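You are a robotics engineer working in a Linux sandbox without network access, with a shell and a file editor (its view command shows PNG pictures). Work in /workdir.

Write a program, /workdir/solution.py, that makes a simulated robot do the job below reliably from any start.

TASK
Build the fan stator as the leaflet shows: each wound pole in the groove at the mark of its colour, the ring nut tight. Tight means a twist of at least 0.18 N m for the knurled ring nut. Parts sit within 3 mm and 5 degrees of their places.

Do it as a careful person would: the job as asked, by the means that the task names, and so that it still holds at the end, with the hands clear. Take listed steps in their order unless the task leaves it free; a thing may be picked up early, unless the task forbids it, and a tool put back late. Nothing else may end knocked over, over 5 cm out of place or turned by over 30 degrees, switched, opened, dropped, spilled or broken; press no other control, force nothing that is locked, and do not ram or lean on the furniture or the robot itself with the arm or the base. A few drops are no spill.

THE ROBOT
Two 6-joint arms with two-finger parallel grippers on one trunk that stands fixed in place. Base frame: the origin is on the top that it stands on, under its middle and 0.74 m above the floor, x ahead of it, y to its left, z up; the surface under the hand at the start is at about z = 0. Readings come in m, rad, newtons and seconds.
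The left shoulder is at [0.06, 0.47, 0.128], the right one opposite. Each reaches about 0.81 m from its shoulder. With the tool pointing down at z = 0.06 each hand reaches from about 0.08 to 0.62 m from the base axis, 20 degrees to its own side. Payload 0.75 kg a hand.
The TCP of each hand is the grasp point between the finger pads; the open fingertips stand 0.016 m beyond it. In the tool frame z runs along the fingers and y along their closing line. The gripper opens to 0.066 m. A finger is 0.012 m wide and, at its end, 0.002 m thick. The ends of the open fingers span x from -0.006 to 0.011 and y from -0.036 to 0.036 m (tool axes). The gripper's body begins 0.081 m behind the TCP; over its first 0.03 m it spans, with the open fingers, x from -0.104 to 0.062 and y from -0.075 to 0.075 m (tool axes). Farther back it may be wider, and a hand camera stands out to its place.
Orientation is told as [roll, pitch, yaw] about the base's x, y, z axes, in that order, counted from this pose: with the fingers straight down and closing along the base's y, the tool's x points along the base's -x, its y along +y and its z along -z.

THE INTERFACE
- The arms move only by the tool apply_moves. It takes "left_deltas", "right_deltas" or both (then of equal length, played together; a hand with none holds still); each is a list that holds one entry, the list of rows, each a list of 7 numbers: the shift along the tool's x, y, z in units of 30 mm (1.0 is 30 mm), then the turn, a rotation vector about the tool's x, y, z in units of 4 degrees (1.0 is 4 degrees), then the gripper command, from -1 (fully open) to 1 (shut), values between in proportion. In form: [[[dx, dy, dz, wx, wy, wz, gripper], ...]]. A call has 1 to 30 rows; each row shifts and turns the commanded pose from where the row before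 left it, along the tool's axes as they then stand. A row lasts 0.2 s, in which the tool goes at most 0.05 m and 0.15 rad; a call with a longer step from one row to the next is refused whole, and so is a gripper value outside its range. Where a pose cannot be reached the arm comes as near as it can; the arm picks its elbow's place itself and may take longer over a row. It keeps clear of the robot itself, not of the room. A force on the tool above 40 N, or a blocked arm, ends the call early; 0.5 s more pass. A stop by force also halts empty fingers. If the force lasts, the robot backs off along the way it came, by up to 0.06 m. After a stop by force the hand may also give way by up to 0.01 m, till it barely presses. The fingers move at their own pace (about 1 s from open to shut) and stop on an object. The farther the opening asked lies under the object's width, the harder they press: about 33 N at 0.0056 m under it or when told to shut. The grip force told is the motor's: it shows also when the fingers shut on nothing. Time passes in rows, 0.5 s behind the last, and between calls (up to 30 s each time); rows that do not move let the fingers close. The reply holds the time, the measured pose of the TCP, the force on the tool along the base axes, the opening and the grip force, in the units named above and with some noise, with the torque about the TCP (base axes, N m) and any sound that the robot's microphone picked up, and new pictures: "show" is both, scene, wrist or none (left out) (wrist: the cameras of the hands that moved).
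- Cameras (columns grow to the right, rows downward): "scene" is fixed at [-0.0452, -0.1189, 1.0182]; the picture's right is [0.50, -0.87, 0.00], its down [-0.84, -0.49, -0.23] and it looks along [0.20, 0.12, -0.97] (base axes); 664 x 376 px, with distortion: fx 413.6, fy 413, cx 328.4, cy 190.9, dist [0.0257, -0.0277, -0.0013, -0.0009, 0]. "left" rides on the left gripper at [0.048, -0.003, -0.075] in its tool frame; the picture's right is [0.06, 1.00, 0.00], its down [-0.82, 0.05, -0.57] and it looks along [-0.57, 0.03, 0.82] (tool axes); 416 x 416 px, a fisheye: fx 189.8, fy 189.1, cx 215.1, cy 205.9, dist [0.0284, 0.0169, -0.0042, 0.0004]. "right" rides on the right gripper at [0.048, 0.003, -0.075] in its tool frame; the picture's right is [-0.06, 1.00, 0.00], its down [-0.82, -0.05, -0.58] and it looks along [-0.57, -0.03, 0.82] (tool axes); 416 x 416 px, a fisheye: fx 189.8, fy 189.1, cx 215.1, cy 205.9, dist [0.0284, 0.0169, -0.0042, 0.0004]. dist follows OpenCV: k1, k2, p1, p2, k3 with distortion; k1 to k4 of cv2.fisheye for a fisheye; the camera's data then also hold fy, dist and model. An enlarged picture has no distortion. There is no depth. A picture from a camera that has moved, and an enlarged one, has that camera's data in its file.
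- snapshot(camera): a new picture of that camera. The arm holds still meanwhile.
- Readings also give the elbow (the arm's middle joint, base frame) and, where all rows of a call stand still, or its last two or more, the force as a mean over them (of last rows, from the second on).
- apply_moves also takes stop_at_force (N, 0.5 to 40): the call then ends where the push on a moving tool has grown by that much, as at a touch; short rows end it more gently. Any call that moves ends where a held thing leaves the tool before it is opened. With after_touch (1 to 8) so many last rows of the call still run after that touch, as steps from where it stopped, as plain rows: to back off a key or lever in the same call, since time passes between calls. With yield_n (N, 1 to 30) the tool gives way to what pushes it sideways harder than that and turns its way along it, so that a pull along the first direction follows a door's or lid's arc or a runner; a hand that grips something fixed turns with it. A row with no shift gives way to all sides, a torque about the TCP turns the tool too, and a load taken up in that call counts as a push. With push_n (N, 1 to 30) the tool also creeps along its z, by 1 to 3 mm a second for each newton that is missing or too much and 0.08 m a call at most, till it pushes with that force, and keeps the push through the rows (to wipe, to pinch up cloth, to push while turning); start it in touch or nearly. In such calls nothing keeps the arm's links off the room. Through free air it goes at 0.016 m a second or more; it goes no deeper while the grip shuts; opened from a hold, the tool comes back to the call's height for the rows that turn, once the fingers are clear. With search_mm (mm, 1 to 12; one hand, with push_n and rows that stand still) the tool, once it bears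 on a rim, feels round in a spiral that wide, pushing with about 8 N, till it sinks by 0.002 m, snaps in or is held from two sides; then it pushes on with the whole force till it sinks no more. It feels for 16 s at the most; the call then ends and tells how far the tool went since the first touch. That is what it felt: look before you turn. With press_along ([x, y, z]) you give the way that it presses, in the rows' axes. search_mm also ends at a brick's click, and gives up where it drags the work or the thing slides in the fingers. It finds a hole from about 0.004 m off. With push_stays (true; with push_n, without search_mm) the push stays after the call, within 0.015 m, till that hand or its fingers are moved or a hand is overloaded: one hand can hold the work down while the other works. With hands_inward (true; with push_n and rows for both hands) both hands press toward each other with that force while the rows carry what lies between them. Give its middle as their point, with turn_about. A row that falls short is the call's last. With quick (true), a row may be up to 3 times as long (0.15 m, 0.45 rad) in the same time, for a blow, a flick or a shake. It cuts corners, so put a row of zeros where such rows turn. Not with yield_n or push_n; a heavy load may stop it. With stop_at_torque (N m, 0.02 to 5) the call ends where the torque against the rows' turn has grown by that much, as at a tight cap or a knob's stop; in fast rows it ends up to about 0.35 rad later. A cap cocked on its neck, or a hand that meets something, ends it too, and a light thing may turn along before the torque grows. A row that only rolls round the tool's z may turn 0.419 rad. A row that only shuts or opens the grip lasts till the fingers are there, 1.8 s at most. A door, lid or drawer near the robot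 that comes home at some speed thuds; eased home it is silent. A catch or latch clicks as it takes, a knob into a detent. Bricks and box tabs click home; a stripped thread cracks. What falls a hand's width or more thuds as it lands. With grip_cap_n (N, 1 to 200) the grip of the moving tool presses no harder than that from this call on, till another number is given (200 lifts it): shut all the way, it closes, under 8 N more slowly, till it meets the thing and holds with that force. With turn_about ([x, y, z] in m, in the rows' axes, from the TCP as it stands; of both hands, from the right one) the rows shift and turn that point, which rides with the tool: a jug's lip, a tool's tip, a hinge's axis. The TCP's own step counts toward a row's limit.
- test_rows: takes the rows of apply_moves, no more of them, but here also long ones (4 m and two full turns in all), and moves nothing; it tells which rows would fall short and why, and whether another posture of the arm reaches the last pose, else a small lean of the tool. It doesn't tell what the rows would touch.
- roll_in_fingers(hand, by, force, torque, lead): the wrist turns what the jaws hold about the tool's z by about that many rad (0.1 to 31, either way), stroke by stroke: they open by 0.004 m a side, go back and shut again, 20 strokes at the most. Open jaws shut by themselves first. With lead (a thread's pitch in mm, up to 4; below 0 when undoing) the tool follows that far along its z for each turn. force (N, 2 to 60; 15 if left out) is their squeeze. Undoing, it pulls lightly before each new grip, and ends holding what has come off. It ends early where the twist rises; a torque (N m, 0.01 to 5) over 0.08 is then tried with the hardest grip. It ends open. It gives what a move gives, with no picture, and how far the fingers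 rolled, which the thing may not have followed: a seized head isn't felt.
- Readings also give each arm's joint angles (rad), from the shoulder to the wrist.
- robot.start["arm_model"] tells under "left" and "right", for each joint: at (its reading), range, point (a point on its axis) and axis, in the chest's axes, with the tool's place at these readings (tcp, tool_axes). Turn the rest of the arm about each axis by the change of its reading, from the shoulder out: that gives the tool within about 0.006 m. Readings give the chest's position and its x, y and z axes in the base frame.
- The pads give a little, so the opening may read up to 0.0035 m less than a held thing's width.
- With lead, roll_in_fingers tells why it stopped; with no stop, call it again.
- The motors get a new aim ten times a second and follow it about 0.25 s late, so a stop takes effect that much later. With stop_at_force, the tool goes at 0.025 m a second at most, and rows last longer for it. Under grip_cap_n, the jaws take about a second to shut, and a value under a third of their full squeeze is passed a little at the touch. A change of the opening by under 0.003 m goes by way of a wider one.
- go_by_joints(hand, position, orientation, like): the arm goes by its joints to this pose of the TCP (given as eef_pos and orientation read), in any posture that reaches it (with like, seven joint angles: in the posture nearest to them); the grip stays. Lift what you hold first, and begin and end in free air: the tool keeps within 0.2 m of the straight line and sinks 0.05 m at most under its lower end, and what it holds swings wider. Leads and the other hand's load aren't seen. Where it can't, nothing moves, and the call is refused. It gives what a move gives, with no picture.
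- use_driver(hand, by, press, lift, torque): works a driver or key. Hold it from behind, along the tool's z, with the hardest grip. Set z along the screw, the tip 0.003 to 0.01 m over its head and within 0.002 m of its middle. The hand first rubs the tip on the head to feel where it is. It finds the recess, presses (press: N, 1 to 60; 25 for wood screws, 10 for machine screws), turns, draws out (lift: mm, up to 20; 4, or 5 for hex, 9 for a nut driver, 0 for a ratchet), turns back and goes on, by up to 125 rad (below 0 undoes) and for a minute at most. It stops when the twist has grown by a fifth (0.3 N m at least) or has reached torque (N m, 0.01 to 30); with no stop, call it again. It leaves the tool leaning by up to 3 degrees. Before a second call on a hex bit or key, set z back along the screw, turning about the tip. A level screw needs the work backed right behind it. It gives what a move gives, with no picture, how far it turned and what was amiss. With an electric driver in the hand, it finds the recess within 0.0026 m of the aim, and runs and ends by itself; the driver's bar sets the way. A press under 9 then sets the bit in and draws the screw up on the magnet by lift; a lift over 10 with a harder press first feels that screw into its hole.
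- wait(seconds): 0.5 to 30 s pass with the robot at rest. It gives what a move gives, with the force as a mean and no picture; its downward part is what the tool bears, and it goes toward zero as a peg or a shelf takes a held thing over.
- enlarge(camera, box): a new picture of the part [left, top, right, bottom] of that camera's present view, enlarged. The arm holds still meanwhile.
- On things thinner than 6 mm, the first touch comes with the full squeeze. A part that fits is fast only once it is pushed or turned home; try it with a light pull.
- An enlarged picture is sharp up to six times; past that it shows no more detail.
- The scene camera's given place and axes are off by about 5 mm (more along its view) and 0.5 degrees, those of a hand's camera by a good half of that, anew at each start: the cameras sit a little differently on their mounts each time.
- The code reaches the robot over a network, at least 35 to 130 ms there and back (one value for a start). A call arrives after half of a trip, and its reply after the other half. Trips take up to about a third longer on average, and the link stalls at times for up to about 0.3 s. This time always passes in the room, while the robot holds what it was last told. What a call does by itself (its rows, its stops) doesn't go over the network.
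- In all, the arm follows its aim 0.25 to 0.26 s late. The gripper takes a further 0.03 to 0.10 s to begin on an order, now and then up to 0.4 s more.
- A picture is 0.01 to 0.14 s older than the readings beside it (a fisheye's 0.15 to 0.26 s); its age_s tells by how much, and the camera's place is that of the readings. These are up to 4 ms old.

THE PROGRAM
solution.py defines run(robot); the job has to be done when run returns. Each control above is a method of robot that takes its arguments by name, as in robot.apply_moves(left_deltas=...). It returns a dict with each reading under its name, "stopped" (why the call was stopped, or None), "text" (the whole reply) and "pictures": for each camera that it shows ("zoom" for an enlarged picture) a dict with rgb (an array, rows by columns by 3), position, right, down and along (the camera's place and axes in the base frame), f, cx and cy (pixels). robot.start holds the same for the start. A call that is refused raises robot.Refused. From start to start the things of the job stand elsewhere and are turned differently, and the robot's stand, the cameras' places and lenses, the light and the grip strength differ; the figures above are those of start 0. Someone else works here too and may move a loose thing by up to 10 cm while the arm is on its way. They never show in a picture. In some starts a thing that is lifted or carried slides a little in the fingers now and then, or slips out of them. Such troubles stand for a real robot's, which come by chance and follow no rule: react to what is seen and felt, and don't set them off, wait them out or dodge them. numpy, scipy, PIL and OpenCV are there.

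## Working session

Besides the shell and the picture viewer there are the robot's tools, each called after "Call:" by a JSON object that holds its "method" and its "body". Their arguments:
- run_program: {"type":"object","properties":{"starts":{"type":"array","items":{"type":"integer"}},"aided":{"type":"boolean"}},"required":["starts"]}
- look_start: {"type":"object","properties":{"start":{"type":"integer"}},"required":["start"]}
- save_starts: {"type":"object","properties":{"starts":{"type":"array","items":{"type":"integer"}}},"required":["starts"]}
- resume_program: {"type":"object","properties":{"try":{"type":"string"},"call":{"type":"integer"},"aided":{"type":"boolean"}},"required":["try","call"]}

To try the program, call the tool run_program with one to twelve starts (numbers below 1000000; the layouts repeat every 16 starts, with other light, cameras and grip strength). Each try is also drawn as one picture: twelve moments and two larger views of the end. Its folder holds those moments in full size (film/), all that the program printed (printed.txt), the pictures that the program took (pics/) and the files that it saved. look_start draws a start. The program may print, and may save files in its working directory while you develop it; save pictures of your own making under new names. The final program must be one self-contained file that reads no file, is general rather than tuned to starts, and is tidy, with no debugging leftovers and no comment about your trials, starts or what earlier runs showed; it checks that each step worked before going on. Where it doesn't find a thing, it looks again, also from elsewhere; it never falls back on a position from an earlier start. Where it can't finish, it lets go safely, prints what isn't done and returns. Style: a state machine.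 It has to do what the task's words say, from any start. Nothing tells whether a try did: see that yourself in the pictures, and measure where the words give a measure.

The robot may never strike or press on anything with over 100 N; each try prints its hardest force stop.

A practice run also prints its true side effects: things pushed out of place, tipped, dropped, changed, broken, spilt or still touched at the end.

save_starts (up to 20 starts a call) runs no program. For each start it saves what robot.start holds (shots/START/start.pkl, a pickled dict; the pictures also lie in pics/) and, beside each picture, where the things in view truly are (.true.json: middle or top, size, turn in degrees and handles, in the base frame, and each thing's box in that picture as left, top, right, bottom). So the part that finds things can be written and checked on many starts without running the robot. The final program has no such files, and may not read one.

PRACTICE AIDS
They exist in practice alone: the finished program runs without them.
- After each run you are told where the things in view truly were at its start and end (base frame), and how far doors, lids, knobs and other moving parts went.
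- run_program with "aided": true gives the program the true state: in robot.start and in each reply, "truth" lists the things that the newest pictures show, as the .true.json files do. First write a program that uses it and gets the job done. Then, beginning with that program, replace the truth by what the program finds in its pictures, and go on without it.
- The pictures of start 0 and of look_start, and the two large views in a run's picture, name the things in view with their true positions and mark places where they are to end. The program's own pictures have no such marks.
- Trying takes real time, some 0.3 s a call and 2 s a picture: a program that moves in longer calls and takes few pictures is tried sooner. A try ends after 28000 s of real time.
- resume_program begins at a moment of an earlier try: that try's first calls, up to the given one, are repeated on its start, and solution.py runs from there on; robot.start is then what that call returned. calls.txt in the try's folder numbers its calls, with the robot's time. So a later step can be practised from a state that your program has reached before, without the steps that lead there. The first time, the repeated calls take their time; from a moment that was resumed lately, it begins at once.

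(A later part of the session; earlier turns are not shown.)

Call:
{"method": "run_program", "body": {"starts": [13], "aided": true}}

```text
start 13: the program ran to its end; ended at 1 s after 8 calls; force stops 0; side effects: none; picture: runs/003_start13/film.png
truly, at the start (base frame, m): red wound pole middle [0.345, 0.172, 0.031], turned -105.0 degrees; yellow wound pole middle [0.195, 0.26, 0.031], turned -30.0 degrees; blue wound pole middle [0.271, -0.336, 0.031], turned -6.0 degrees; red wound pole middle [0.176, 0.079, 0.012], turned -65.0 degrees; yellow wound pole middle [0.1, -0.325, 0.023], turned -131.0 degrees; blue wound pole middle [0.3, 0.315, 0.023], turned 124.0 degrees; red wound pole middle [0.201, -0.231, 0.031], turned 54.0 degrees; yellow wound pole middle [0.344, 0.102, 0.031], turned -84.0 degrees; blue wound pole middle [0.121, 0.141, 0.023], turned -129.0 degrees; connection ring middle [0.327, -0.243, 0.013], turned -19.0 degrees; knurled ring nut middle [0.355, -0.396, 0.012], turned 92.0 degrees; pole board middle [0.288, 0.179, 0.004], turned -83.0 degrees; ring board middle [0.28, -0.298, 0.004], turned -84.0 degrees; varnish tin middle [0.64, 0.47, 0.06], turned -78.0 degrees; grease tin middle [0.66, -0.56, 0.03], turned -78.0 degrees; flux tin middle [0.59, -0.64, 0.018], turned -78.0 degrees
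truly, at the end (base frame, m): red wound pole middle [0.345, 0.172, 0.031], turned -105.0 degrees; yellow wound pole middle [0.195, 0.26, 0.031], turned -30.0 degrees; blue wound pole middle [0.271, -0.336, 0.031], turned -6.0 degrees; red wound pole middle [0.176, 0.079, 0.012], turned -65.0 degrees; yellow wound pole middle [0.1, -0.325, 0.023], turned -131.0 degrees; blue wound pole middle [0.3, 0.315, 0.023], turned 124.0 degrees; red wound pole middle [0.201, -0.231, 0.031], turned 54.0 degrees; yellow wound pole middle [0.344, 0.102, 0.031], turned -84.0 degrees; blue wound pole middle [0.121, 0.141, 0.023], turned -129.0 degrees; connection ring middle [0.327, -0.243, 0.013], turned -19.0 degrees; knurled ring nut middle [0.355, -0.396, 0.012], turned 92.0 degrees; pole board middle [0.288, 0.179, 0.004], turned -83.0 degrees; ring board middle [0.28, -0.298, 0.004], turned -84.0 degrees; varnish tin middle [0.64, 0.47, 0.06], turned -78.0 degrees; grease tin middle [0.66, -0.56, 0.03], turned -78.0 degrees; flux tin middle [0.59, -0.64, 0.018], turned -78.0 degrees
['Refused', 'start']
leaf {'position': array([-0.2654, -0.4327,  0.9242]), 'right': array([ 0.6109, -0.7917,  0.    ]), 'down': array([-0.6317, -0.4875, -0.6027]), 'along': array([ 0.4771,  0.3682, -0.798 ]), 'f': 887.5, 'cx': 191.1, 'cy': 350.4, 'age_s': 0.035, 'rgb': (377, 664, 3)}
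l1 {'position': array([-0.2654, -0.4327,  0.9242]), 'right': array([ 0.6109, -0.7917,  0.    ]), 'down': array([-0.6317, -0.4875, -0.6027]), 'along': array([ 0.4771,  0.3682, -0.798 ]), 'f': 1824.0, 'cx': 212.2, 'cy': 683.0, 'age_s': 0.048, 'rgb': (377, 664, 3)}
l2 {'position': array([-0.2654, -0.4327,  0.9242]), 'right': array([ 0.6109, -0.7917,  0.    ]), 'down': array([-0.6317, -0.4875, -0.6027]), 'along': array([ 0.4771,  0.3682, -0.798 ]), 'f': 1652.3, 'cx': -101.5, 'cy': 550.6, 'age_s': 0.017, 'rgb': (377, 664, 3)}
l3 {'position': array([-0.2654, -0.4327,  0.9242]), 'right': array([ 0.6109, -0.7917,  0.    ]), 'down': array([-0.6317, -0.4875, -0.6027]), 'along': array([ 0.4771,  0.3682, -0.798 ]), 'f': 2017.2, 'cx': 220.5, 'cy': 464.1, 'age_s': 0.02, 'rgb': (377, 664, 3)}
l4 {'position': array([-0.2654, -0.4327,  0.9242]), 'right': array([ 0.6109, -0.7917,  0.    ]), 'down': array([-0.6317, -0.4875, -0.6027]), 'along': array([ 0.4771,  0.3682, -0.798 ]), 'f': 1909.2, 'cx': -90.0, 'cy': 320.6, 'age_s': 0.032, 'rgb': (377, 664, 3)}
hub {'position': array([-0.2654, -0.4327,  0.9242]), 'right': array([ 0.6109, -0.7917,  0.    ]), 'down': array([-0.6317, -0.4875, -0.6027]), 'along': array([ 0.4771,  0.3682, -0.798 ]), 'f': 2265.3, 'cx': 265.7, 'cy': 121.8, 'age_s': 0.021, 'rgb': (377, 664, 3)}
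p1 {'position': array([-0.2654, -0.4327,  0.9242]), 'right': array([ 0.6109, -0.7917,  0.    ]), 'down': array([-0.6317, -0.4875, -0.6027]), 'along': array([ 0.4771,  0.3682, -0.798 ]), 'f': 1727.3, 'cx': 567.7, 'cy': 290.0, 'age_s': 0.024, 'rgb': (377, 664, 3)}
p2 {'position': array([-0.2654, -0.4327,  0.9242]), 'right': array([ 0.6109, -0.7917,  0.    ]), 'down': array([-0.6317, -0.4875, -0.6027]), 'along': array([ 0.4771,  0.3682, -0.798 ]), 'f': 1250.5, 'cx': 42.6, 'cy': -23.8, 'age_s': 0.026, 'rgb': (377, 664, 3)}
dict_keys(['stopped', 'text', '2.60 times; it has an f, cx and cy of its own', 'truth', 'pictures'])
```

```bash
cd /workdir/runs/003_start13 && ls . pics && python3 -c "
import cv2, numpy as np
ims=[cv2.imread(n+'.png') for n in ['l1','l2','l3','l4','hub','p1']]
cv2.imwrite('/tmp/m.png',np.vstack([np.hstack(ims[i:i+2]) for i in (0,2,4)]))
"; cat calls.txt
```

```text
.:
calls.txt
film
film.png
hub.png
l1.png
l2.png
l3.png
l4.png
leaf.png
p1.png
p2.png
pics
printed.txt
solution.py

pics:
000_left.json
000_left.png
000_right.json
000_right.png
000_scene.json
000_scene.png
001_zoom.json
001_zoom.png
002_zoom.json
002_zoom.png
003_zoom.json
003_zoom.png
004_zoom.json
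004_zoom.png
005_zoom.json
005_zoom.png
006_zoom.json
006_zoom.png
007_zoom.json
007_zoom.png
008_zoom.json
008_zoom.png
1 0.1 s enlarge
2 0.3 s enlarge
3 0.5 s enlarge
4 0.6 s enlarge
5 0.8 s enlarge
6 1.0 s enlarge
7 1.2 s enlarge
8 1.3 s enlarge
```

View /tmp/m.png

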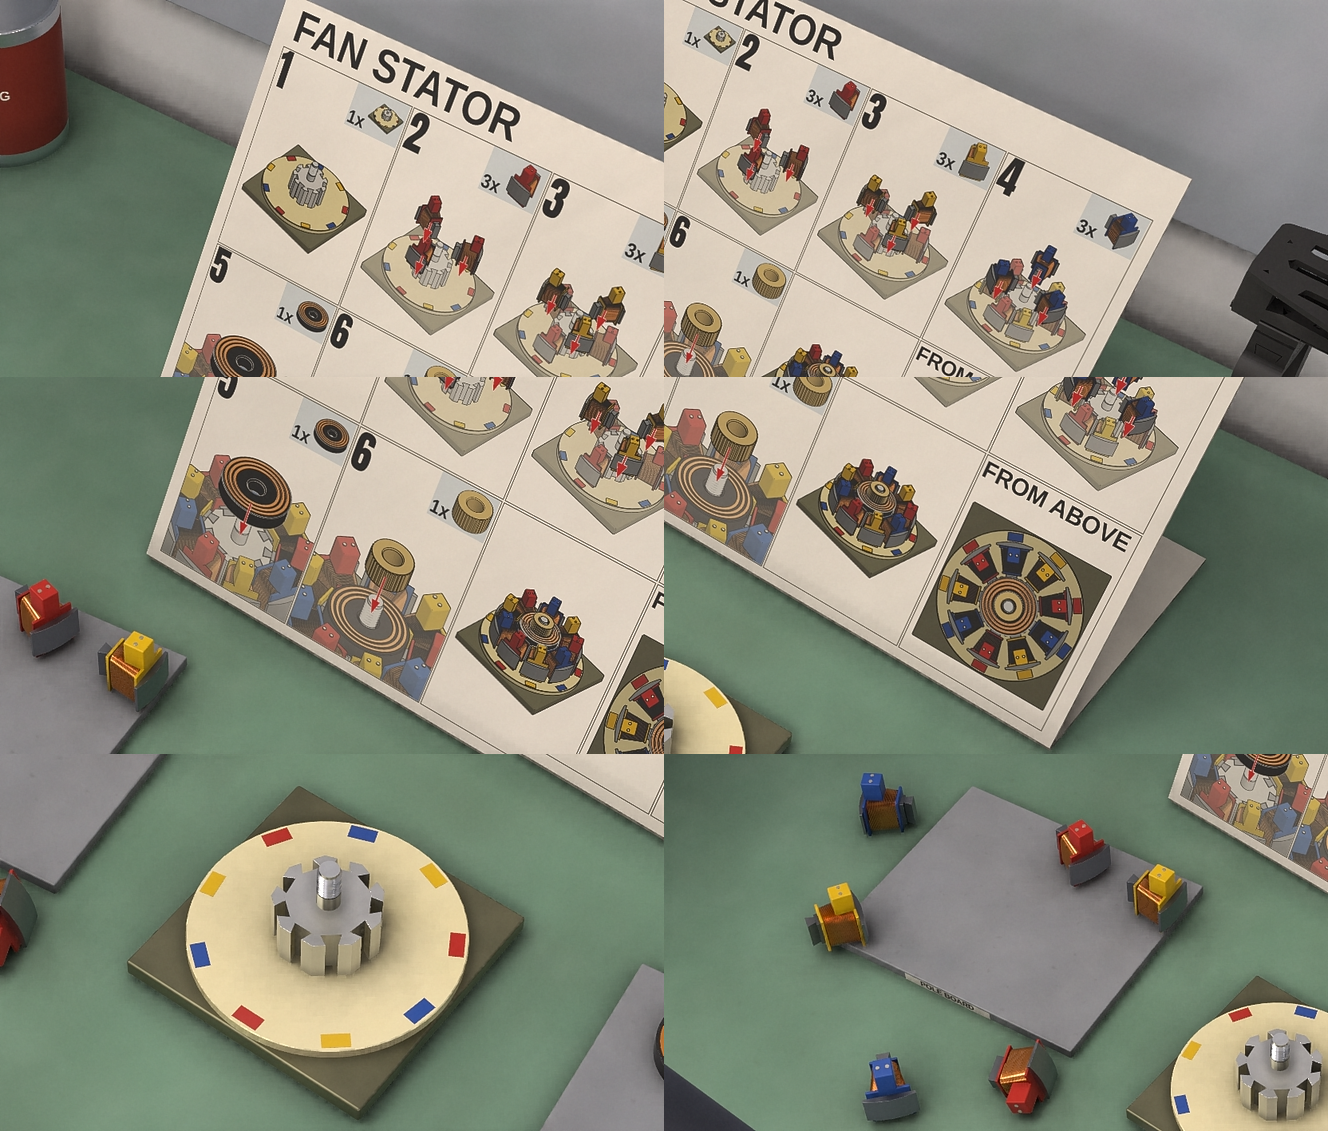

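```bash
mkdir -p /workdir/dev && cd /workdir && cat > dev/base.py <<'EOF'
import numpy as np, cv2, pickle, time
from scipy.spatial.transform import Rotation as Rot
R0 = np.diag([-1., 1, -1])
def ori(o): return Rot.from_euler('xyz', o).as_matrix() @ R0
def rpy(R): return Rot.from_matrix(R @ R0).as_euler('xyz')
def rv(R): return Rot.from_matrix(R).as_rotvec()
def rm(v): return Rot.from_rotvec(v).as_matrix()
class Dev:
    def __init__(s, robot):
        s.r = robot; s.last = dict(robot.start); s.log = []; s.f = open('log.txt', 'w')
        s.cmd = {h: s.pose(h) for h in ('left', 'right')}; s.g = {'left': -1., 'right': -1.}
    def p(s, *a): print(*a, file=s.f, flush=True)
    def pose(s, h): return np.array(s.last[h + '_eef_pos']), ori(s.last[h + '_orientation'])
    def call(s, name, **k):
        t = time.time(); r = getattr(s.r, name)(**k)
        s.last.update({a: b for a, b in r.items()})
        s.log.append((name, k, r, time.time() - t, {h: (c[0].copy(), c[1].copy()) for h, c in s.cmd.items()}))
        return r
    def rows(s, h, p, R, step=0.03, turn=0.12, g=None, n=None):
        p0, Ra = s.cmd[h]; w = rv(Ra.T @ R)
        n = n or max(1, int(np.ceil(max(np.linalg.norm(p - p0) / step, np.linalg.norm(w) / turn))))
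        if g is not None: s.g[h] = g
        out = []
        for i in range(n):
            Ri = Ra @ rm(w * i / n)
            out.append(list(Ri.T @ (p - p0) / n / 0.03) + list(w / n / np.radians(4)) + [s.g[h]])
        return out
    def go(s, h, p, R=None, step=0.03, turn=0.12, g=None, n=None, hold=0, **k):
        p = np.array(p, float); R = s.cmd[h][1] if R is None else R
        rows = s.rows(h, p, R, step, turn, g, n) + [[0] * 6 + [s.g[h]]] * hold
        s.cmd[h] = (p, R)
        for i in range(0, len(rows), 30):
            r = s.call('apply_moves', **{h + '_deltas': [[[float(x) for x in q] for q in rows[i:i + 30]]]}, **k)
        s.show(h, r); return r
    def show(s, h, r):
        q, Q = s.pose(h); p, R = s.cmd[h]
        s.p(h[0], 't%.1f' % s.last['t'], 'pos', np.round(q * 1000, 1), 'err', np.round((q - p) * 1000, 1), 'rot', np.round(np.degrees(rv(Q @ R.T)), 2), 'F', s.last[h + '_wrist_force'], 'op', s.last[h + '_opening'], s.last[h + '_grip_force'], r['stopped'] or '')
    def snap(s, cam, name=None):
        r = s.call('snapshot', camera=cam); p = r['pictures'][cam]
        if name: cv2.imwrite(name + '.png', p['rgb'][:, :, ::-1])
        return p
    def zoom(s, cam, box, name=None):
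        r = s.call('enlarge', camera=cam, box=[int(b) for b in box]); p = r['pictures']['zoom']
        if name: cv2.imwrite(name + '.png', p['rgb'][:, :, ::-1])
        return p
    def save(s): pickle.dump((s.r.start, s.log), open('log.pkl', 'wb'))
EOF
cat > solution.py <<'EOF'
import sys; sys.path.insert(0, '/workdir/dev')
from base import *
def run(robot):
    d = Dev(robot); h = 'left'
    try:
        r = d.go(h, [0.30, 0.2, 0.2], ori([0, 0, 0]), hold=2)
        d.p(r['text'])
        d.go(h, [0.29, -0.01, 0.15], hold=2)
        d.snap(h, 'a0'); p = d.zoom(h, [115, 20, 315, 220], 'a1')
        d.p({k: (v.shape if k == 'rgb' else v) for k, v in p.items()})
        d.go(h, [0.31, -0.01, 0.10], hold=2)
        d.snap(h, 'b0'); p = d.zoom(h, [115, 20, 315, 220], 'b1'); p = d.zoom(h, [165, 60, 265, 160], 'b2')
        d.p({k: (v.shape if k == 'rgb' else v) for k, v in p.items()})
        for i in range(3): d.go(h, d.cmd[h][0], hold=2)
        for ax in range(3):
            d.p('axis', ax)
            for sg in (1, -1):
                for i in range(8):
                    p = d.cmd[h][0].copy(); p[ax] += 0.0015 * sg; d.go(h, p)
        d.go(h, d.cmd[h][0], g=1, hold=6); d.snap(h, 'c0'); d.zoom(h, [165, 140, 265, 240], 'c1')
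    finally:
        d.save()
EOF
```

```text
(no output)
```

Call:
{"method": "run_program", "body": {"starts": [3]}}

```text
start 3: the program ran to its end; ended at 52 s after 62 calls; force stops 0; side effects: none; picture: runs/004_start3/film.png
truly, at the start (base frame, m): red wound pole middle [0.286, 0.217, 0.031], turned 76.0 degrees; yellow wound pole middle [0.157, 0.277, 0.012], turned -74.0 degrees; blue wound pole middle [0.058, -0.14, 0.023], turned -64.0 degrees; red wound pole middle [0.135, 0.093, 0.023], turned 158.0 degrees; yellow wound pole middle [0.037, -0.315, 0.023], turned 52.0 degrees; blue wound pole middle [0.274, 0.32, 0.031], turned 131.0 degrees; red wound pole middle [0.233, -0.216, 0.031], turned -118.0 degrees; yellow wound pole middle [0.3, 0.124, 0.031], turned 45.0 degrees; blue wound pole middle [0.146, 0.173, 0.023], turned -58.0 degrees; connection ring middle [0.32, -0.223, 0.013], turned 140.0 degrees; knurled ring nut middle [0.208, -0.393, 0.007], turned -149.0 degrees; varnish tin middle [0.64, 0.52, 0.06], turned -78.0 degrees; pole board middle [0.281, 0.224, 0.004], turned -97.0 degrees; ring board middle [0.27, -0.225, 0.004], turned -90.0 degrees
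truly, at the end (base frame, m): red wound pole middle [0.286, 0.217, 0.031], turned 76.0 degrees; yellow wound pole middle [0.157, 0.277, 0.012], turned -74.0 degrees; blue wound pole middle [0.058, -0.14, 0.023], turned -64.0 degrees; red wound pole middle [0.135, 0.093, 0.023], turned 158.0 degrees; yellow wound pole middle [0.037, -0.315, 0.023], turned 52.0 degrees; blue wound pole middle [0.274, 0.32, 0.031], turned 131.0 degrees; red wound pole middle [0.233, -0.216, 0.031], turned -118.0 degrees; yellow wound pole middle [0.3, 0.124, 0.031], turned 45.0 degrees; blue wound pole middle [0.146, 0.173, 0.023], turned -58.0 degrees; connection ring middle [0.32, -0.223, 0.013], turned 140.0 degrees; knurled ring nut middle [0.208, -0.393, 0.007], turned -149.0 degrees; stator hub stand middle [0.27, -0.01, 0.034], turned -90.0 degrees; stator leaflet middle [0.504, -0.038, 0.133], turned -92.0 degrees; ring board middle [0.27, -0.225, 0.004], turned -90.0 degrees; pole board middle [0.281, 0.224, 0.004], turned -97.0 degrees
```

```bash
cd /workdir/runs/$(ls /workdir/runs | tail -1); cat log.txt; python3 -c "
import pickle
s,l=pickle.load(open('log.pkl','rb')); print([(x[0][:3],round(x[3],1)) for x in l][:16])
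import cv2, numpy as np
ims=[cv2.imread(n+'.png') for n in ['a0','a1','b0','b1','b2','c1']]; print([i.shape for i in ims])
cv2.imwrite('/tmp/m.png',np.vstack([np.hstack(ims[i:i+3]) for i in (0,3)]))
"
```

```text
l t3.0 pos [298.7 204.5 197.6] err [-1.3  4.5 -2.4] rot [ 0.69 -0.12 -0.11] F [-1.1, 2.1, -1.6] op 0.066 0.1 
t: 3.0
left_eef_pos: [0.2987, 0.2045, 0.1976]
left_orientation: [0.012, -0.002, -0.002]
left_wrist_force: [-1.1, 2.1, -1.6]
left_mean force: [-2.17, 2.31, -1.16]
left_wrist_torque: [0.03, 0.02, 0.01]
left_opening: 0.066
left_grip_force: 0.1
left_joint angles: [0.843, 0.002, 0.0, 1.672, -0.01, 1.477, 0.843]
left_elbow: [0.1, 0.4249, 0.428]
right_eef_pos: [0.2559, -0.3991, 0.3278]
right_orientation: [-0.003, 0.005, 0.0]
right_wrist_force: [-0.7, 0.3, -1.7]
right_mean force: [-0.34, 0.07, -0.31]
right_wrist_torque: [-0.02, 0.01, -0.01]
right_opening: 0.066
right_grip_force: 0.1
right_joint angles: [0.349, -0.435, 0.0, 1.658, 0.0, 1.925, 0.349]
right_elbow: [-0.0079, -0.495, 0.425]
left joints allow a turn about the tool's z of: [3.84, -2.094]
chest position: [0.0, -0.0, 0.1279]
chest axes: [[1.0, 0.0, 0.0], [0.0, 1.0, 0.0], [0.0, 0.0, 1.0]]
l t5.6 pos [290.   -8.8 145.5] err [ 0.   1.2 -4.5] rot [ 0.69 -0.29 -0.11] F [-3.9, 6.3, -1.1] op 0.066 0.0 
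{'position': array([ 0.2416, -0.0124,  0.2202]), 'right': array([-0.059 ,  0.9982,  0.0122]), 'down': array([0.8128, 0.041 , 0.5811]), 'along': array([ 0.5796,  0.0442, -0.8138]), 'f': 244.7, 'cx': 208.1, 'cy': 392.0, 'age_s': 0.25, 'rgb': (416, 416, 3)}
l t7.2 pos [308.8 -11.5 100.3] err [-1.2 -1.5  0.3] rot [ 0.29 -0.57  0.  ] F [-0.4, -0.2, 2.1] op 0.066 0.0 
{'position': array([ 0.26  , -0.0144,  0.1748]), 'right': array([-0.059 ,  0.9982,  0.0043]), 'down': array([0.8105, 0.0454, 0.584 ]), 'along': array([ 0.5829,  0.038 , -0.8117]), 'f': 577.9, 'cx': 208.2, 'cy': 558.6, 'age_s': 0.26, 'rgb': (416, 416, 3)}
l t8.7 pos [309.1 -11.3  99.8] err [-0.9 -1.3 -0.2] rot [ 0.4  -0.52  0.  ] F [-0.6, -0.5, 2.0] op 0.066 0.0 
l t9.9 pos [309.2 -11.2  99.3] err [-0.8 -1.2 -0.7] rot [ 0.4  -0.52  0.  ] F [0.0, 0.0, 0.8] op 0.066 0.0 
l t11.1 pos [309.4 -10.9  98.9] err [-0.6 -0.9 -1.1] rot [ 0.4  -0.52  0.  ] F [0.3, -0.2, 1.4] op 0.066 0.1 
axis 0
l t11.9 pos [309.7 -10.8  98.7] err [-1.8 -0.8 -1.3] rot [ 0.52 -0.52 -0.11] F [-0.5, 1.8, 0.0] op 0.066 0.1 
l t12.7 pos [311.4  -9.8  97.2] err [-1.6  0.2 -2.8] rot [ 0.63 -0.4  -0.11] F [-2.2, 4.0, -0.2] op 0.066 0.2 
l t13.5 pos [312.7  -9.2  96.3] err [-1.8  0.8 -3.7] rot [ 0.69 -0.29 -0.11] F [-3.2, 6.2, -1.8] op 0.066 0.0 
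l t14.3 pos [314.6  -9.4  97. ] err [-1.4  0.6 -3. ] rot [ 0.69 -0.4  -0.11] F [-3.8, 5.8, -1.0] op 0.066 0.1 
l t15.1 pos [316.2  -9.   97.3] err [-1.3  1.  -2.7] rot [ 0.8  -0.29 -0.11] F [-2.7, 6.0, -2.4] op 0.066 0.1 
l t15.9 pos [317.8  -8.8  96.3] err [-1.2  1.2 -3.7] rot [ 0.8  -0.29 -0.11] F [-2.7, 6.0, -0.6] op 0.066 0.0 
l t16.7 pos [319.4  -8.7  96.1] err [-1.1  1.3 -3.9] rot [ 0.8  -0.29 -0.11] F [-3.3, 5.6, -1.8] op 0.066 0.1 
l t17.5 pos [320.2  -8.4  96.2] err [-1.8  1.6 -3.8] rot [ 0.8  -0.29 -0.11] F [-2.5, 6.2, -0.6] op 0.066 0.0 
l t18.2 pos [320.3  -8.5  96.3] err [-0.2  1.5 -3.7] rot [ 0.8  -0.29 -0.11] F [-3.0, 5.5, -0.1] op 0.066 0.1 
l t19.0 pos [320.3  -8.5  96.3] err [ 1.3  1.5 -3.7] rot [ 0.8  -0.29 -0.11] F [-0.3, 2.2, 0.1] op 0.066 0.0 
l t19.8 pos [319.7  -8.8  96.2] err [ 2.2  1.2 -3.8] rot [ 0.8  -0.29 -0.11] F [-0.7, 1.6, 0.1] op 0.066 0.1 
l t20.6 pos [318.7  -8.7  94.5] err [ 2.7  1.3 -5.5] rot [ 0.92 -0.29 -0.11] F [2.0, -3.1, 1.3] op 0.066 0.0 
l t21.5 pos [317.4  -8.9  93.3] err [ 2.9  1.1 -6.7] rot [ 0.97 -0.23 -0.11] F [1.7, -3.2, 1.0] op 0.066 0.0 
l t22.3 pos [315.6  -9.2  91.8] err [ 2.6  0.8 -8.2] rot [ 1.09 -0.23 -0.11] F [2.3, -3.9, 1.4] op 0.066 0.0 
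l t23.1 pos [314.1  -8.9  90.4] err [ 2.6  1.1 -9.6] rot [ 1.32 -0.11  0.  ] F [2.8, -4.2, 1.5] op 0.066 0.1 
l t23.9 pos [313.   -9.3  89.9] err [  3.    0.7 -10.1] rot [ 1.32 -0.11  0.  ] F [1.9, -4.0, 1.5] op 0.066 0.0 
axis 1
l t24.7 pos [311.7  -7.1  84.5] err [  1.7   1.4 -15.5] rot [ 1.89  0.17 -0.  ] F [3.4, -4.8, 0.7] op 0.066 0.2 
l t25.5 pos [311.3  -6.1  82.3] err [  1.3   0.9 -17.7] rot [ 2.12  0.29 -0.01] F [2.6, -5.2, 0.5] op 0.066 0.1 
l t26.3 pos [310.3  -3.9  78. ] err [  0.3   1.6 -22. ] rot [ 2.52  0.52 -0.01] F [3.6, -6.9, 0.4] op 0.066 0.0 
l t27.1 pos [309.8  -3.   77.7] err [ -0.2   1.  -22.3] rot [ 2.52  0.63 -0.01] F [2.7, -6.3, 1.1] op 0.066 0.0 
l t27.9 pos [309.1  -1.8  78.3] err [ -0.9   0.7 -21.7] rot [ 2.52  0.52 -0.01] F [3.6, -7.2, 0.7] op 0.066 0.0 
l t28.7 pos [308.7  -0.5  78.3] err [ -1.3   0.5 -21.7] rot [ 2.52  0.52 -0.01] F [3.1, -6.3, 1.5] op 0.066 0.1 
l t29.4 pos [3.087e+02 3.000e-01 7.840e+01] err [ -1.3  -0.2 -21.6] rot [ 2.52  0.51 -0.13] F [3.1, -5.9, 0.7] op 0.066 0.1 
l t30.3 pos [308.6   2.1  78. ] err [ -1.4   0.1 -22. ] rot [ 2.52  0.51 -0.13] F [3.4, -6.0, 0.5] op 0.066 0.0 
l t31.1 pos [308.7   2.2  78.1] err [ -1.3   1.7 -21.9] rot [ 2.52  0.51 -0.13] F [-0.5, -3.2, -0.7] op 0.066 0.1 
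l t31.9 pos [308.7   2.1  78.4] err [ -1.3   3.1 -21.6] rot [ 2.41  0.52 -0.01] F [-0.7, 0.7, -2.0] op 0.066 0.1 
l t32.7 pos [309.9   0.6  81.6] err [ -0.1   3.1 -18.4] rot [ 2.12  0.29 -0.01] F [-1.8, 3.4, -1.6] op 0.066 0.0 
l t33.5 pos [310.4  -0.4  84.3] err [  0.4   3.6 -15.7] rot [ 1.89  0.23 -0.12] F [-1.1, 2.8, -0.9] op 0.066 0.1 
l t34.3 pos [310.9  -2.2  87.8] err [  0.9   3.3 -12.2] rot [ 1.49 -0.   -0.11] F [-2.0, 4.4, -1.6] op 0.066 0.0 
l t35.1 pos [311.3  -4.   91.3] err [ 1.3  3.  -8.7] rot [ 1.2  -0.23  0.  ] F [-1.8, 5.1, -1.2] op 0.066 0.0 
l t35.9 pos [311.6  -5.7  94.8] err [ 1.6  2.8 -5.2] rot [ 0.8  -0.29  0.  ] F [-2.9, 5.3, -1.4] op 0.066 0.0 
l t36.7 pos [311.7  -7.7  95.9] err [ 1.7  2.3 -4.1] rot [ 0.8 -0.4  0. ] F [-2.7, 6.2, -1.2] op 0.066 0.0 
axis 2
l t37.5 pos [311.5  -7.6  96.2] err [ 1.5  2.4 -5.3] rot [ 0.86 -0.34  0.  ] F [-2.2, 6.0, -0.6] op 0.066 0.0 
l t38.2 pos [311.2  -7.4  96.8] err [ 1.2  2.6 -6.2] rot [ 0.86 -0.34  0.  ] F [-2.6, 5.9, -2.0] op 0.066 0.0 
l t39.0 pos [311.   -7.1  97.1] err [ 1.   2.9 -7.4] rot [ 0.97 -0.23  0.  ] F [-3.0, 5.3, -1.7] op 0.066 0.1 
l t39.8 pos [310.9  -7.7  99.9] err [ 0.9  2.3 -6.1] rot [ 0.97 -0.34  0.  ] F [-1.8, 5.6, -1.1] op 0.066 0.0 
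l t40.6 pos [310.8  -7.6 100.6] err [ 0.8  2.4 -6.9] rot [ 0.97 -0.34  0.  ] F [-2.1, 3.1, -1.1] op 0.066 0.0 
l t41.4 pos [311.1  -8.1 103.2] err [ 1.1  1.9 -5.8] rot [ 0.86 -0.34  0.  ] F [-3.4, 5.5, -1.6] op 0.066 0.1 
l t42.2 pos [311.1  -8.2 103.4] err [ 1.1  1.8 -7.1] rot [ 0.86 -0.34  0.  ] F [-1.5, 3.4, -1.6] op 0.066 0.1 
l t43.0 pos [310.5  -7.7 103.6] err [ 0.5  2.3 -8.4] rot [ 1.09 -0.23  0.  ] F [-2.4, 4.9, -1.7] op 0.066 0.0 
l t43.8 pos [311.   -8.1 104.4] err [ 1.   1.9 -6.1] rot [ 0.97 -0.29  0.  ] F [-2.6, 4.8, -0.8] op 0.066 0.0 
l t44.6 pos [311.1  -8.6 104.2] err [ 1.1  1.4 -4.8] rot [ 0.92 -0.29  0.  ] F [0.3, -1.6, 1.2] op 0.066 0.1 
l t45.4 pos [311.2  -8.8 104.1] err [ 1.2  1.2 -3.4] rot [ 0.8 -0.4  0. ] F [0.0, 0.4, 0.6] op 0.066 0.1 
l t46.2 pos [311.2  -9.3 102.5] err [ 1.2  0.7 -3.5] rot [ 0.69 -0.52 -0.11] F [1.2, -2.3, 1.8] op 0.066 0.1 
l t47.0 pos [311.2  -9.  100.8] err [ 1.2  1.  -3.7] rot [ 0.8  -0.4  -0.11] F [0.7, -2.8, 1.4] op 0.066 0.0 
l t47.8 pos [311.4  -9.4 100.3] err [ 1.4  0.6 -2.7] rot [ 0.57 -0.52 -0.11] F [1.0, -3.1, 1.6] op 0.066 0.1 
l t48.6 pos [311.2  -9.   98.3] err [ 1.2  1.  -3.2] rot [ 0.69 -0.4  -0.11] F [1.4, -1.8, 0.4] op 0.066 0.0 
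l t49.4 pos [311.2  -9.1  98. ] err [ 1.2  0.9 -2. ] rot [ 0.69 -0.52 -0.11] F [1.5, -0.6, 1.6] op 0.066 0.1 
l t52.2 pos [311.1  -9.2  97.5] err [ 1.1  0.8 -2.5] rot [ 0.69 -0.4  -0.11] F [-0.9, 1.9, -0.6] op 0.0 25.4 
[('app', 2.3), ('app', 2.0), ('sna', 1.0), ('enl', 0.6), ('app', 0.7), ('sna', 0.7), ('enl', 0.6), ('enl', 0.5), ('app', 0.8), ('app', 0.8), ('app', 0.8), ('app', 0.9), ('app', 0.6), ('app', 0.6), ('app', 0.6), ('app', 0.6)]
[(416, 416, 3), (416, 416, 3), (416, 416, 3), (416, 416, 3), (416, 416, 3), (416, 416, 3)]
```

View /tmp/m.png

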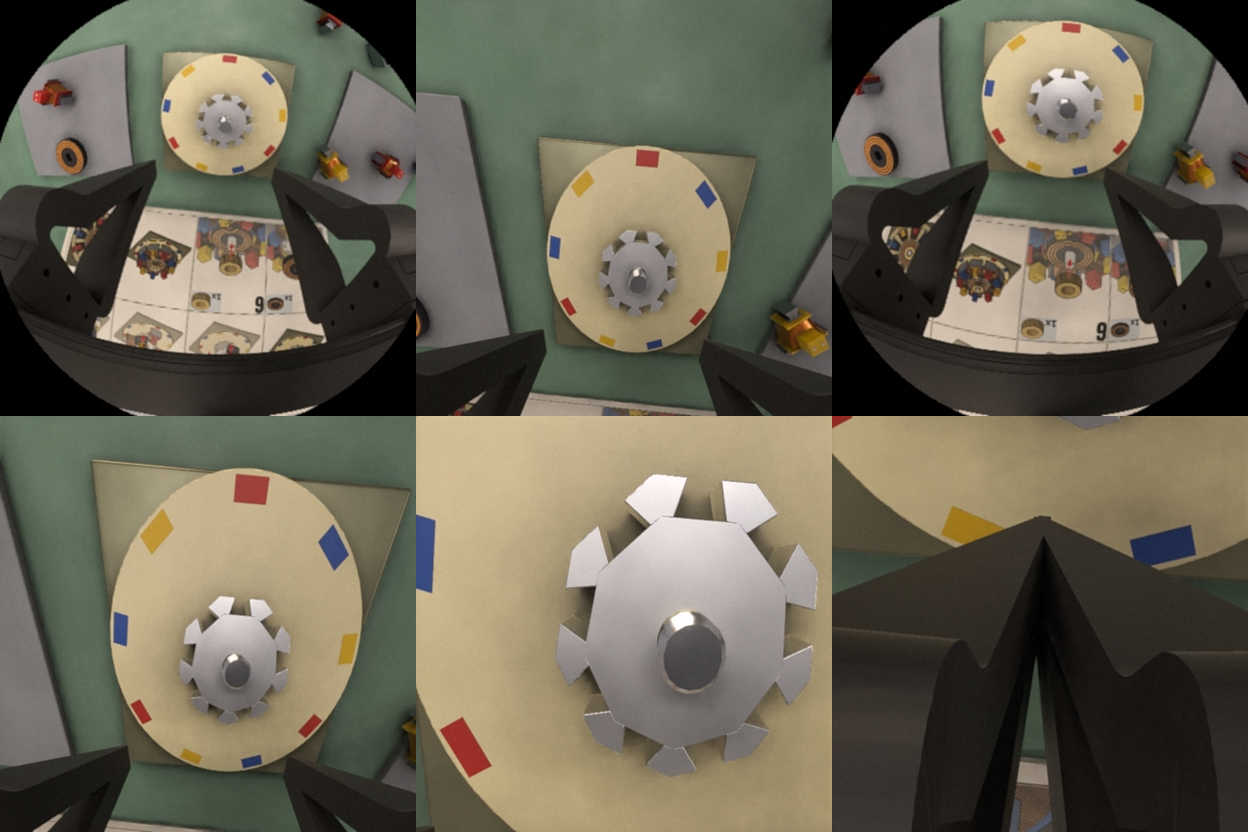

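```bash
cd /workdir && cat >> dev/base.py <<'EOF'
class Kin:
    IDX = [0, 1, 3, 4, 5, 6]
    def __init__(s, start, h):
        m = start['arm_model'][h]; C = np.array(start['chest axes']).T; o = np.array(start['chest position'])
        C = np.eye(3); o = np.array([0, 0, 0.128])
        s.at = np.array(m['at'])[s.IDX]; s.pt = np.array(m['point'])[s.IDX] @ C.T + o
        s.ax = np.array(m['axis'])[s.IDX] @ C.T; s.ax /= np.linalg.norm(s.ax, axis=1)[:, None]
        s.rng = np.array(m['range'])[s.IDX]
        s.p = C @ m['tcp'] + o; s.R = Rot.from_matrix(C @ np.array(m['tool_axes']).T).as_matrix()
    def fk(s, q, jac=False):
        R = np.eye(3); t = np.zeros(3); A = []; P = []
        for a, p, d in zip(s.ax, s.pt, q - s.at):
            A.append(R @ a); P.append(R @ p + t)
            Q = rm(a * d); t = R @ (p - Q @ p) + t; R = R @ Q
        p = R @ s.p + t
        if jac:
            A = np.array(A); P = np.array(P)
            return p, R @ s.R, np.vstack([np.cross(A, p - P).T, A.T])
        return p, R @ s.R
    def ik(s, p, R, q):
        q = np.array(q, float)
        for i in range(50):
            a, B, J = s.fk(q, True); e = np.r_[p - a, rv(R @ B.T)]
            if np.abs(e).max() < 1e-7: break
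            d = np.linalg.solve(J.T @ J + 1e-7 * np.eye(6), J.T @ e); q += d * min(1, 0.3 / np.abs(d).max())
        return q
def joints(r, h): return np.array(r[h + '_joint angles'])[Kin.IDX]
EOF
python3 -c "
import sys; sys.path.insert(0,'dev')
from base import *
np.set_printoptions(suppress=True,linewidth=200,precision=1)
s,l=pickle.load(open('runs/004_start3/log.pkl','rb'))
k=Kin(s,'left'); q0=None
for n,a,r,t,c in l:
    if n!='apply_moves': continue
    q=joints(r,'left'); qc=k.ik(*c['left'],q); qm=k.ik(np.array(r['left_eef_pos']),ori(r['left_orientation']),q)
    if q0 is None or r['t']<8: q0=qc
    print(r['t'],(qc-q0)*1000,(q-qc)*1000, (k.fk(q)[0]-r['left_eef_pos'])*1000)
"
```

```text
3.0 [0. 0. 0. 0. 0. 0.] [ -1.   -8.   18.8 -10.6  -1.8  -0.2] [ 0.2  0.5 -0.3]
5.6 [0. 0. 0. 0. 0. 0.] [  3.1   2.9  12.8 -10.8  -4.6   0.8] [-0.1  0.2 -0.9]
7.2 [0. 0. 0. 0. 0. 0.] [  7.4   4.3  -9.8 -10.7   5.6   6.3] [-0.1 -0.1  0.3]
8.7 [ 0.  0. -0. -0.  0.  0.] [  7.4   4.3  -7.8 -10.7   3.6   6.3] [-0.4 -0.3  0.2]
9.9 [ 0.  0. -0. -0.  0.  0.] [  5.4   6.3  -6.8 -10.7   3.6   6.3] [ 0.3  0.3 -0.7]
11.1 [ 0.  0. -0. -0.  0.  0.] [  5.4   6.3  -6.8 -10.7   3.6   6.3] [ 0.1  0.  -0.3]
11.9 [-2.5  3.5 -6.3 -0.   2.8 -2.5] [  7.9   2.8  -0.5 -10.7   0.8   6.7] [-0.2 -0.1 -0.1]
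12.7 [ -4.9   7.  -12.7  -0.    5.7  -4.9] [  7.3   2.3   4.9 -10.7  -2.    6.2] [-0.4 -0.4  0.1]
13.5 [ -7.3  10.6 -19.1  -0.    8.6  -7.3] [  5.8   2.7   9.4 -10.7  -1.9   6.6] [ 0.1  0.2 -0.6]
14.3 [ -9.8  14.2 -25.7  -0.   11.5  -9.8] [  5.2   4.1   3.9 -10.7   1.1   6. ] [ 0.2  0.1 -0.4]
15.1 [-12.2  17.8 -32.3  -0.   14.5 -12.2] [  5.6   0.4   6.6 -10.7   1.1   4.5] [-0.3 -0.   0.5]
15.9 [-14.6  21.5 -39.1  -0.   17.5 -14.6] [  4.1   1.7   8.3 -10.7  -1.9   3.9] [0.5 0.  0.3]
16.7 [-17.1  25.3 -45.9  -0.   20.6 -17. ] [  5.5   4.    8.1 -10.7  -1.    4.3] [-0.4 -0.3 -0.7]
17.5 [-19.5  29.1 -52.8  -0.   23.7 -19.4] [  5.9   0.2  13.1 -10.7  -3.1   4.7] [-0.2 -0.2 -0.2]
18.2 [-17.1  25.3 -45.9  -0.   20.6 -17. ] [  3.5   4.    6.1 -10.7   0.    2.3] [-0.3 -0.1 -0.3]
19.0 [-14.6  21.5 -39.1  -0.   17.5 -14.6] [  1.1   7.7  -0.7 -10.7   3.1  -0.1] [-0.3 -0.1 -0.3]
19.8 [-12.2  17.8 -32.3  -0.   14.5 -12.2] [  0.6  11.4  -7.4 -10.7   5.1  -0.5] [-0.5 -0.5 -0.2]
20.6 [ -9.8  14.2 -25.7  -0.   11.5  -9.8] [ -1.8  15.1  -9.1 -10.7   6.1  -1. ] [ 0.2 -0.1  0. ]
21.5 [ -7.3  10.6 -19.1  -0.    8.6  -7.3] [ -1.2  18.7  -9.6 -10.7   5.1  -2.4] [-0.2 -0.2 -0.6]
22.3 [ -4.9   7.  -12.7  -0.    5.7  -4.9] [  0.3  22.3 -11.1 -10.7   7.   -0.8] [-0.7 -0.1 -0.6]
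23.1 [-2.5  3.5 -6.3 -0.   2.8 -2.5] [ -1.1  23.8 -10.5 -10.7   5.8  -1.3] [-0.  -0.1 -0.2]
23.9 [ 0. -0.  0. -0. -0.  0.] [ -1.6  27.3 -14.8 -10.7   8.6  -0.7] [-0.1  0.2 -0.2]
24.7 [-1.3 -6.6 11.9 -0.  -5.3 -1.3] [ -0.3  33.9  -9.7 -10.7   4.9   0.5] [ 0.3 -0.3  0.1]
25.5 [ -2.6 -13.1  23.6  -0.  -10.5  -2.6] [  1.   40.4 -12.4 -10.7   7.1   1.8] [ 0.  -0.  -0.3]
26.3 [ -3.9 -19.5  35.1  -0.  -15.6  -3.9] [  2.3  44.8  -6.9 -10.7   5.2   3.1] [-0.1 -0.1  0. ]
27.1 [ -5.2 -25.8  46.5  -0.  -20.6  -5.2] [  3.6  48.1 -11.2 -10.7   6.2   4.4] [ 0.1 -0.4 -0.1]
27.9 [ -6.5 -32.1  57.6  -0.  -25.6  -6.5] [  4.9  45.3  -8.4 -10.7   4.2   5.8] [ 0.2 -0.3 -0. ]
28.7 [ -7.8 -38.2  68.6  -0.  -30.4  -7.8] [  6.2  46.5  -8.4 -10.7   6.    7.1] [-0.2 -0.1 -0.6]
29.4 [ -9.1 -44.3  79.5  -0.  -35.2  -9.1] [  7.6  46.6 -12.3 -10.7   7.8   6.4] [-0.6 -0.2  0.5]
30.3 [-10.4 -50.3  90.2  -0.  -39.8 -10.5] [  5.9  47.6  -9.  -10.7   5.5   6.7] [ 0.1  0.2 -0.6]
31.1 [ -9.1 -44.3  79.5  -0.  -35.2  -9.1] [  4.6  39.6   1.7 -10.7   0.8   5.4] [0.1 0.  0.4]
31.9 [ -7.8 -38.2  68.6  -0.  -30.4  -7.8] [  3.2  33.5  12.6 -10.7  -4.    4.1] [0.1 0.1 0.1]
32.7 [ -6.5 -32.1  57.6  -0.  -25.6  -6.5] [  1.9  27.3  12.6 -12.7  -3.8   2.8] [-0.   0.4  0.1]
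33.5 [ -5.2 -25.8  46.5  -0.  -20.6  -5.2] [  0.6  21.1  13.8 -12.7  -5.8   1.4] [ 0.3 -0.2  0.3]
34.3 [ -3.9 -19.5  35.1  -0.  -15.6  -3.9] [ -0.7  14.8  14.1 -12.7  -5.8   0.1] [0.5 0.3 0.1]
35.1 [ -2.6 -13.1  23.6  -0.  -10.5  -2.6] [ -1.    8.4  11.6 -12.7  -4.9  -0.2] [0.5 0.1 0.8]
35.9 [-1.3 -6.6 11.9 -0.  -5.3 -1.3] [ -0.3   3.9  11.3 -12.7  -5.1   0.5] [ 0.  -0.1 -0.3]
36.7 [ 0.  0. -0. -0.  0.  0.] [  0.4   4.3   6.2 -12.7  -1.4  -0.7] [-0.2 -0.2 -0.1]
37.5 [ 0.  -0.4 -4.3 -0.   4.7  0. ] [  0.4   4.6   8.6 -12.7  -3.1  -0.8] [-0.1 -0.1  0.2]
38.2 [ 0.  -0.7 -8.7 -0.   9.4  0. ] [  0.4   5.   10.9 -12.7  -3.8  -0.8] [0.  0.  0.2]
39.0 [  0.   -1.  -13.1  -0.   14.2   0. ] [  0.4   5.3  13.4 -12.7  -5.6  -0.8] [ 0.2 -0.2  0.5]
39.8 [  0.   -1.3 -17.6  -0.   19.    0. ] [  2.4   7.6   7.9 -12.7  -1.3   1.2] [-0.5 -0.3 -0.3]
40.6 [  0.   -1.6 -22.2  -0.   23.8   0. ] [  2.4   7.8  10.5 -12.7  -4.2   1.2] [-0.4 -0.4 -0.4]
41.4 [  0.   -1.8 -26.8  -0.   28.6   0. ] [  2.4   8.    5.1 -12.7  -1.    1.2] [-0.5 -0.4 -0. ]
42.2 [  0.   -1.9 -31.5  -0.   33.5   0. ] [  2.4   8.2   9.8 -12.7  -5.9   1.2] [-0.5 -0.3 -0.2]
43.0 [  0.   -2.1 -36.3  -0.   38.4   0. ] [  2.4   8.3  12.5 -12.7  -4.7   1.2] [-0.2 -0.1  0.2]
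43.8 [  0.   -1.9 -31.5  -0.   33.5   0. ] [  2.4   8.2   3.8 -12.7   0.1   1.2] [-0.4 -0.5  0.6]
44.6 [  0.   -1.8 -26.8  -0.   28.6   0. ] [  2.4   8.    1.1 -12.7   1.    1.2] [-0.3 -0.3  0.1]
45.4 [  0.   -1.6 -22.2  -0.   23.8   0. ] [  2.4   9.8  -3.5 -12.7   5.8   1.2] [-0.4 -0.1 -0.8]
46.2 [  0.   -1.3 -17.6  -0.   19.    0. ] [  2.4   7.6  -4.1 -12.7   1.7   1.2] [ 0.1 -0.5  0.6]
47.0 [  0.   -1.  -13.1  -0.   14.2   0. ] [  2.4   7.3  -1.6 -12.7   1.4   1.2] [-0.2 -0.3  0.2]
47.8 [ 0.  -0.7 -8.7 -0.   9.4  0. ] [  2.4   9.   -5.1 -12.7   3.2   1.2] [-0.2 -0.2 -0.6]
48.6 [ 0.  -0.4 -4.3 -0.   4.7  0. ] [  2.4   8.6  -2.4 -12.7   1.9   1.2] [-0.2 -0.3 -0.7]
49.4 [ 0.  0. -0. -0.  0.  0.] [  2.4   8.3  -6.8 -12.7   5.6   1.3] [-0.1 -0.4 -0.4]
52.2 [ 0.  0. -0. -0.  0.  0.] [  2.4   8.3  -6.8 -12.7   5.6   1.3] [ 0.  -0.3  0.1]
```

```bash
cd /workdir && cat >> dev/base.py <<'EOF'
def axes(pic): return np.array([pic['right'], pic['down'], pic['along']], float)
def project(pic, P):
    X = (np.atleast_2d(P) - pic['position']) @ axes(pic).T
    f = np.array([pic['f'], pic.get('fy', pic['f'])]); c = np.array([pic['cx'], pic['cy']])
    if pic.get('model') == 'fisheye':
        r = np.hypot(X[:, 0], X[:, 1]); th = np.arctan2(r, X[:, 2]); k = pic['dist']
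        d = th * (1 + k[0] * th**2 + k[1] * th**4 + k[2] * th**6 + k[3] * th**8)
        return X[:, :2] * (d / np.maximum(r, 1e-9))[:, None] * f + c
    u = X[:, :2] / X[:, 2:]
    if pic.get('model') == 'radial':
        k1, k2, p1, p2, k3 = pic['dist']; x, y = u.T; r2 = x * x + y * y; s = 1 + k1 * r2 + k2 * r2**2 + k3 * r2**3
        u = np.c_[x * s + 2 * p1 * x * y + p2 * (r2 + 2 * x * x), y * s + p1 * (r2 + 2 * y * y) + 2 * p2 * x * y]
    return u * f + c
class Dev2(Dev):
    def __init__(s, robot):
        super().__init__(robot); s.k = {h: Kin(robot.start, h) for h in ('left', 'right')}; s.mount = {}
        for h in s.k:
            p, R = s.pose(h); c = robot.start['pictures'][h]
            s.mount[h] = (R.T @ (c['position'] - p), axes(c) @ R, {a: b for a, b in c.items() if a != 'rgb'})
    def cam(s, h):
        p, R = s.pose(h); o, A, c = s.mount[h]; c = dict(c); c['position'] = p + R @ o
        c['right'], c['down'], c['along'] = A @ R.T; return c
    def look(s, h, P, half, name=None):
        u = project(s.cam(h), P)[0]; u = np.clip(u, half, 416 - half)
        return s.zoom(h, [u[0] - half, u[1] - half, u[0] + half, u[1] + half], name)
    def jmove(s, h, p, R, like=None, **k):
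        K = s.k[h]; q0 = K.ik(*s.cmd[h], joints(s.last, h))
        g = q0.copy(); q1 = K.ik(np.array(p), R, g)
        q1[5] = (q1[5] + np.pi) % (2 * np.pi) - np.pi
        if (q1 < K.rng[:, 0]).any() or (q1 > K.rng[:, 1]).any(): s.p('out of range', q1); return False
        pa, Ra = s.cmd[h]
        n = int(np.ceil(max(np.abs(q1 - q0).max() / 0.09, np.linalg.norm(p - pa) / 0.03, 1))); rows = []
        for i in range(1, n + 1):
            pi, Ri = K.fk(q0 + (q1 - q0) * i / n); rows += s.rows(h, pi, Ri, n=1); s.cmd[h] = (pi, Ri)
        for i in range(0, len(rows), 30):
            r = s.call('apply_moves', **{h + '_deltas': [[[float(x) for x in q] for q in rows[i:i + 30]]]}, **k)
        s.show(h, r); return True
EOF
cat > solution.py <<'EOF'
import sys; sys.path.insert(0, '/workdir/dev')
from base import *
def run(robot):
    d = Dev2(robot)
    def orbit(h, P, yaws, back, z, half, tag, pitch=0):
        P = np.array(P)
        for y in yaws:
            R = ori([0, np.radians(pitch), np.radians(y)]); a = np.radians(y)
            p = P - back * np.array([np.cos(a), np.sin(a), 0]); p[2] = z
            if d.jmove(h, p, R):
                d.go(h, d.cmd[h][0], n=1)
                d.look(h, P, half, f'{tag}_{y}')
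    try:
        h = 'left'
        d.jmove(h, [0.27, 0.1, 0.16], ori([0, 0, 0]))
        orbit(h, [0.27, -0.01, 0.03], [60, 0, -60], -0.04, 0.11, 85, 'hubtop')
        orbit(h, [0.27, -0.01, 0.04], [-60, 0, 60], 0.04, 0.105, 50, 'hubobl')
        d.jmove(h, [0.27, 0.15, 0.16], ori([0, 0, 0]))
        orbit(h, [0.157, 0.277, 0.012], [0, -60, -120], -0.01, 0.10, 50, 'lie')
        d.jmove(h, [0.27, 0.3, 0.2], ori([0, 0, 0]))
        h = 'right'
        d.jmove(h, [0.233, -0.25, 0.16], ori([0, 0, 0]))
        orbit(h, [0.233, -0.216, 0.031], [-73, -28, 17, 62, 107, 152, 197], 0.02, 0.10, 50, 'pole')
        orbit(h, [0.233, -0.216, 0.031], [152, 62], -0.05, 0.10, 50, 'poletop')
        orbit(h, [0.32, -0.223, 0.013], [62], -0.05, 0.10, 50, 'ringtop')
        orbit(h, [0.32, -0.223, 0.013], [62], 0.02, 0.10, 50, 'ring')
        orbit(h, [0.208, -0.393, 0.007], [30], -0.05, 0.06, 40, 'nuttop')
        orbit(h, [0.208, -0.393, 0.007], [30], 0.02, 0.06, 40, 'nut')
    finally:
        d.save()
EOF
cat > dev/mont.py <<'EOF'
import sys, cv2, numpy as np, glob, os
def mont(ims, cols, out='/tmp/m.png', size=None, names=None):
    if size: ims = [cv2.resize(i, (int(i.shape[1] * size / i.shape[0]), size), interpolation=cv2.INTER_AREA if size < i.shape[0] else cv2.INTER_CUBIC) for i in ims]
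    H = max(i.shape[0] for i in ims); W = max(i.shape[1] for i in ims); rows = -(-len(ims) // cols)
    M = np.zeros((H * rows, W * cols, 3), np.uint8)
    for k, i in enumerate(ims):
        y, x = k // cols * H, k % cols * W; M[y:y + i.shape[0], x:x + i.shape[1]] = i
        if names: cv2.putText(M, str(names[k]), (x + 3, y + 14), 0, 0.45, (255, 0, 255), 1)
    cv2.imwrite(out, M)
if __name__ == '__main__':
    fs = sys.argv[3:]
    mont([cv2.imread(f) for f in fs], int(sys.argv[1]), size=int(sys.argv[2]) or None, names=[os.path.basename(f)[:-4] for f in fs])
EOF
```

```text
(no output)
```

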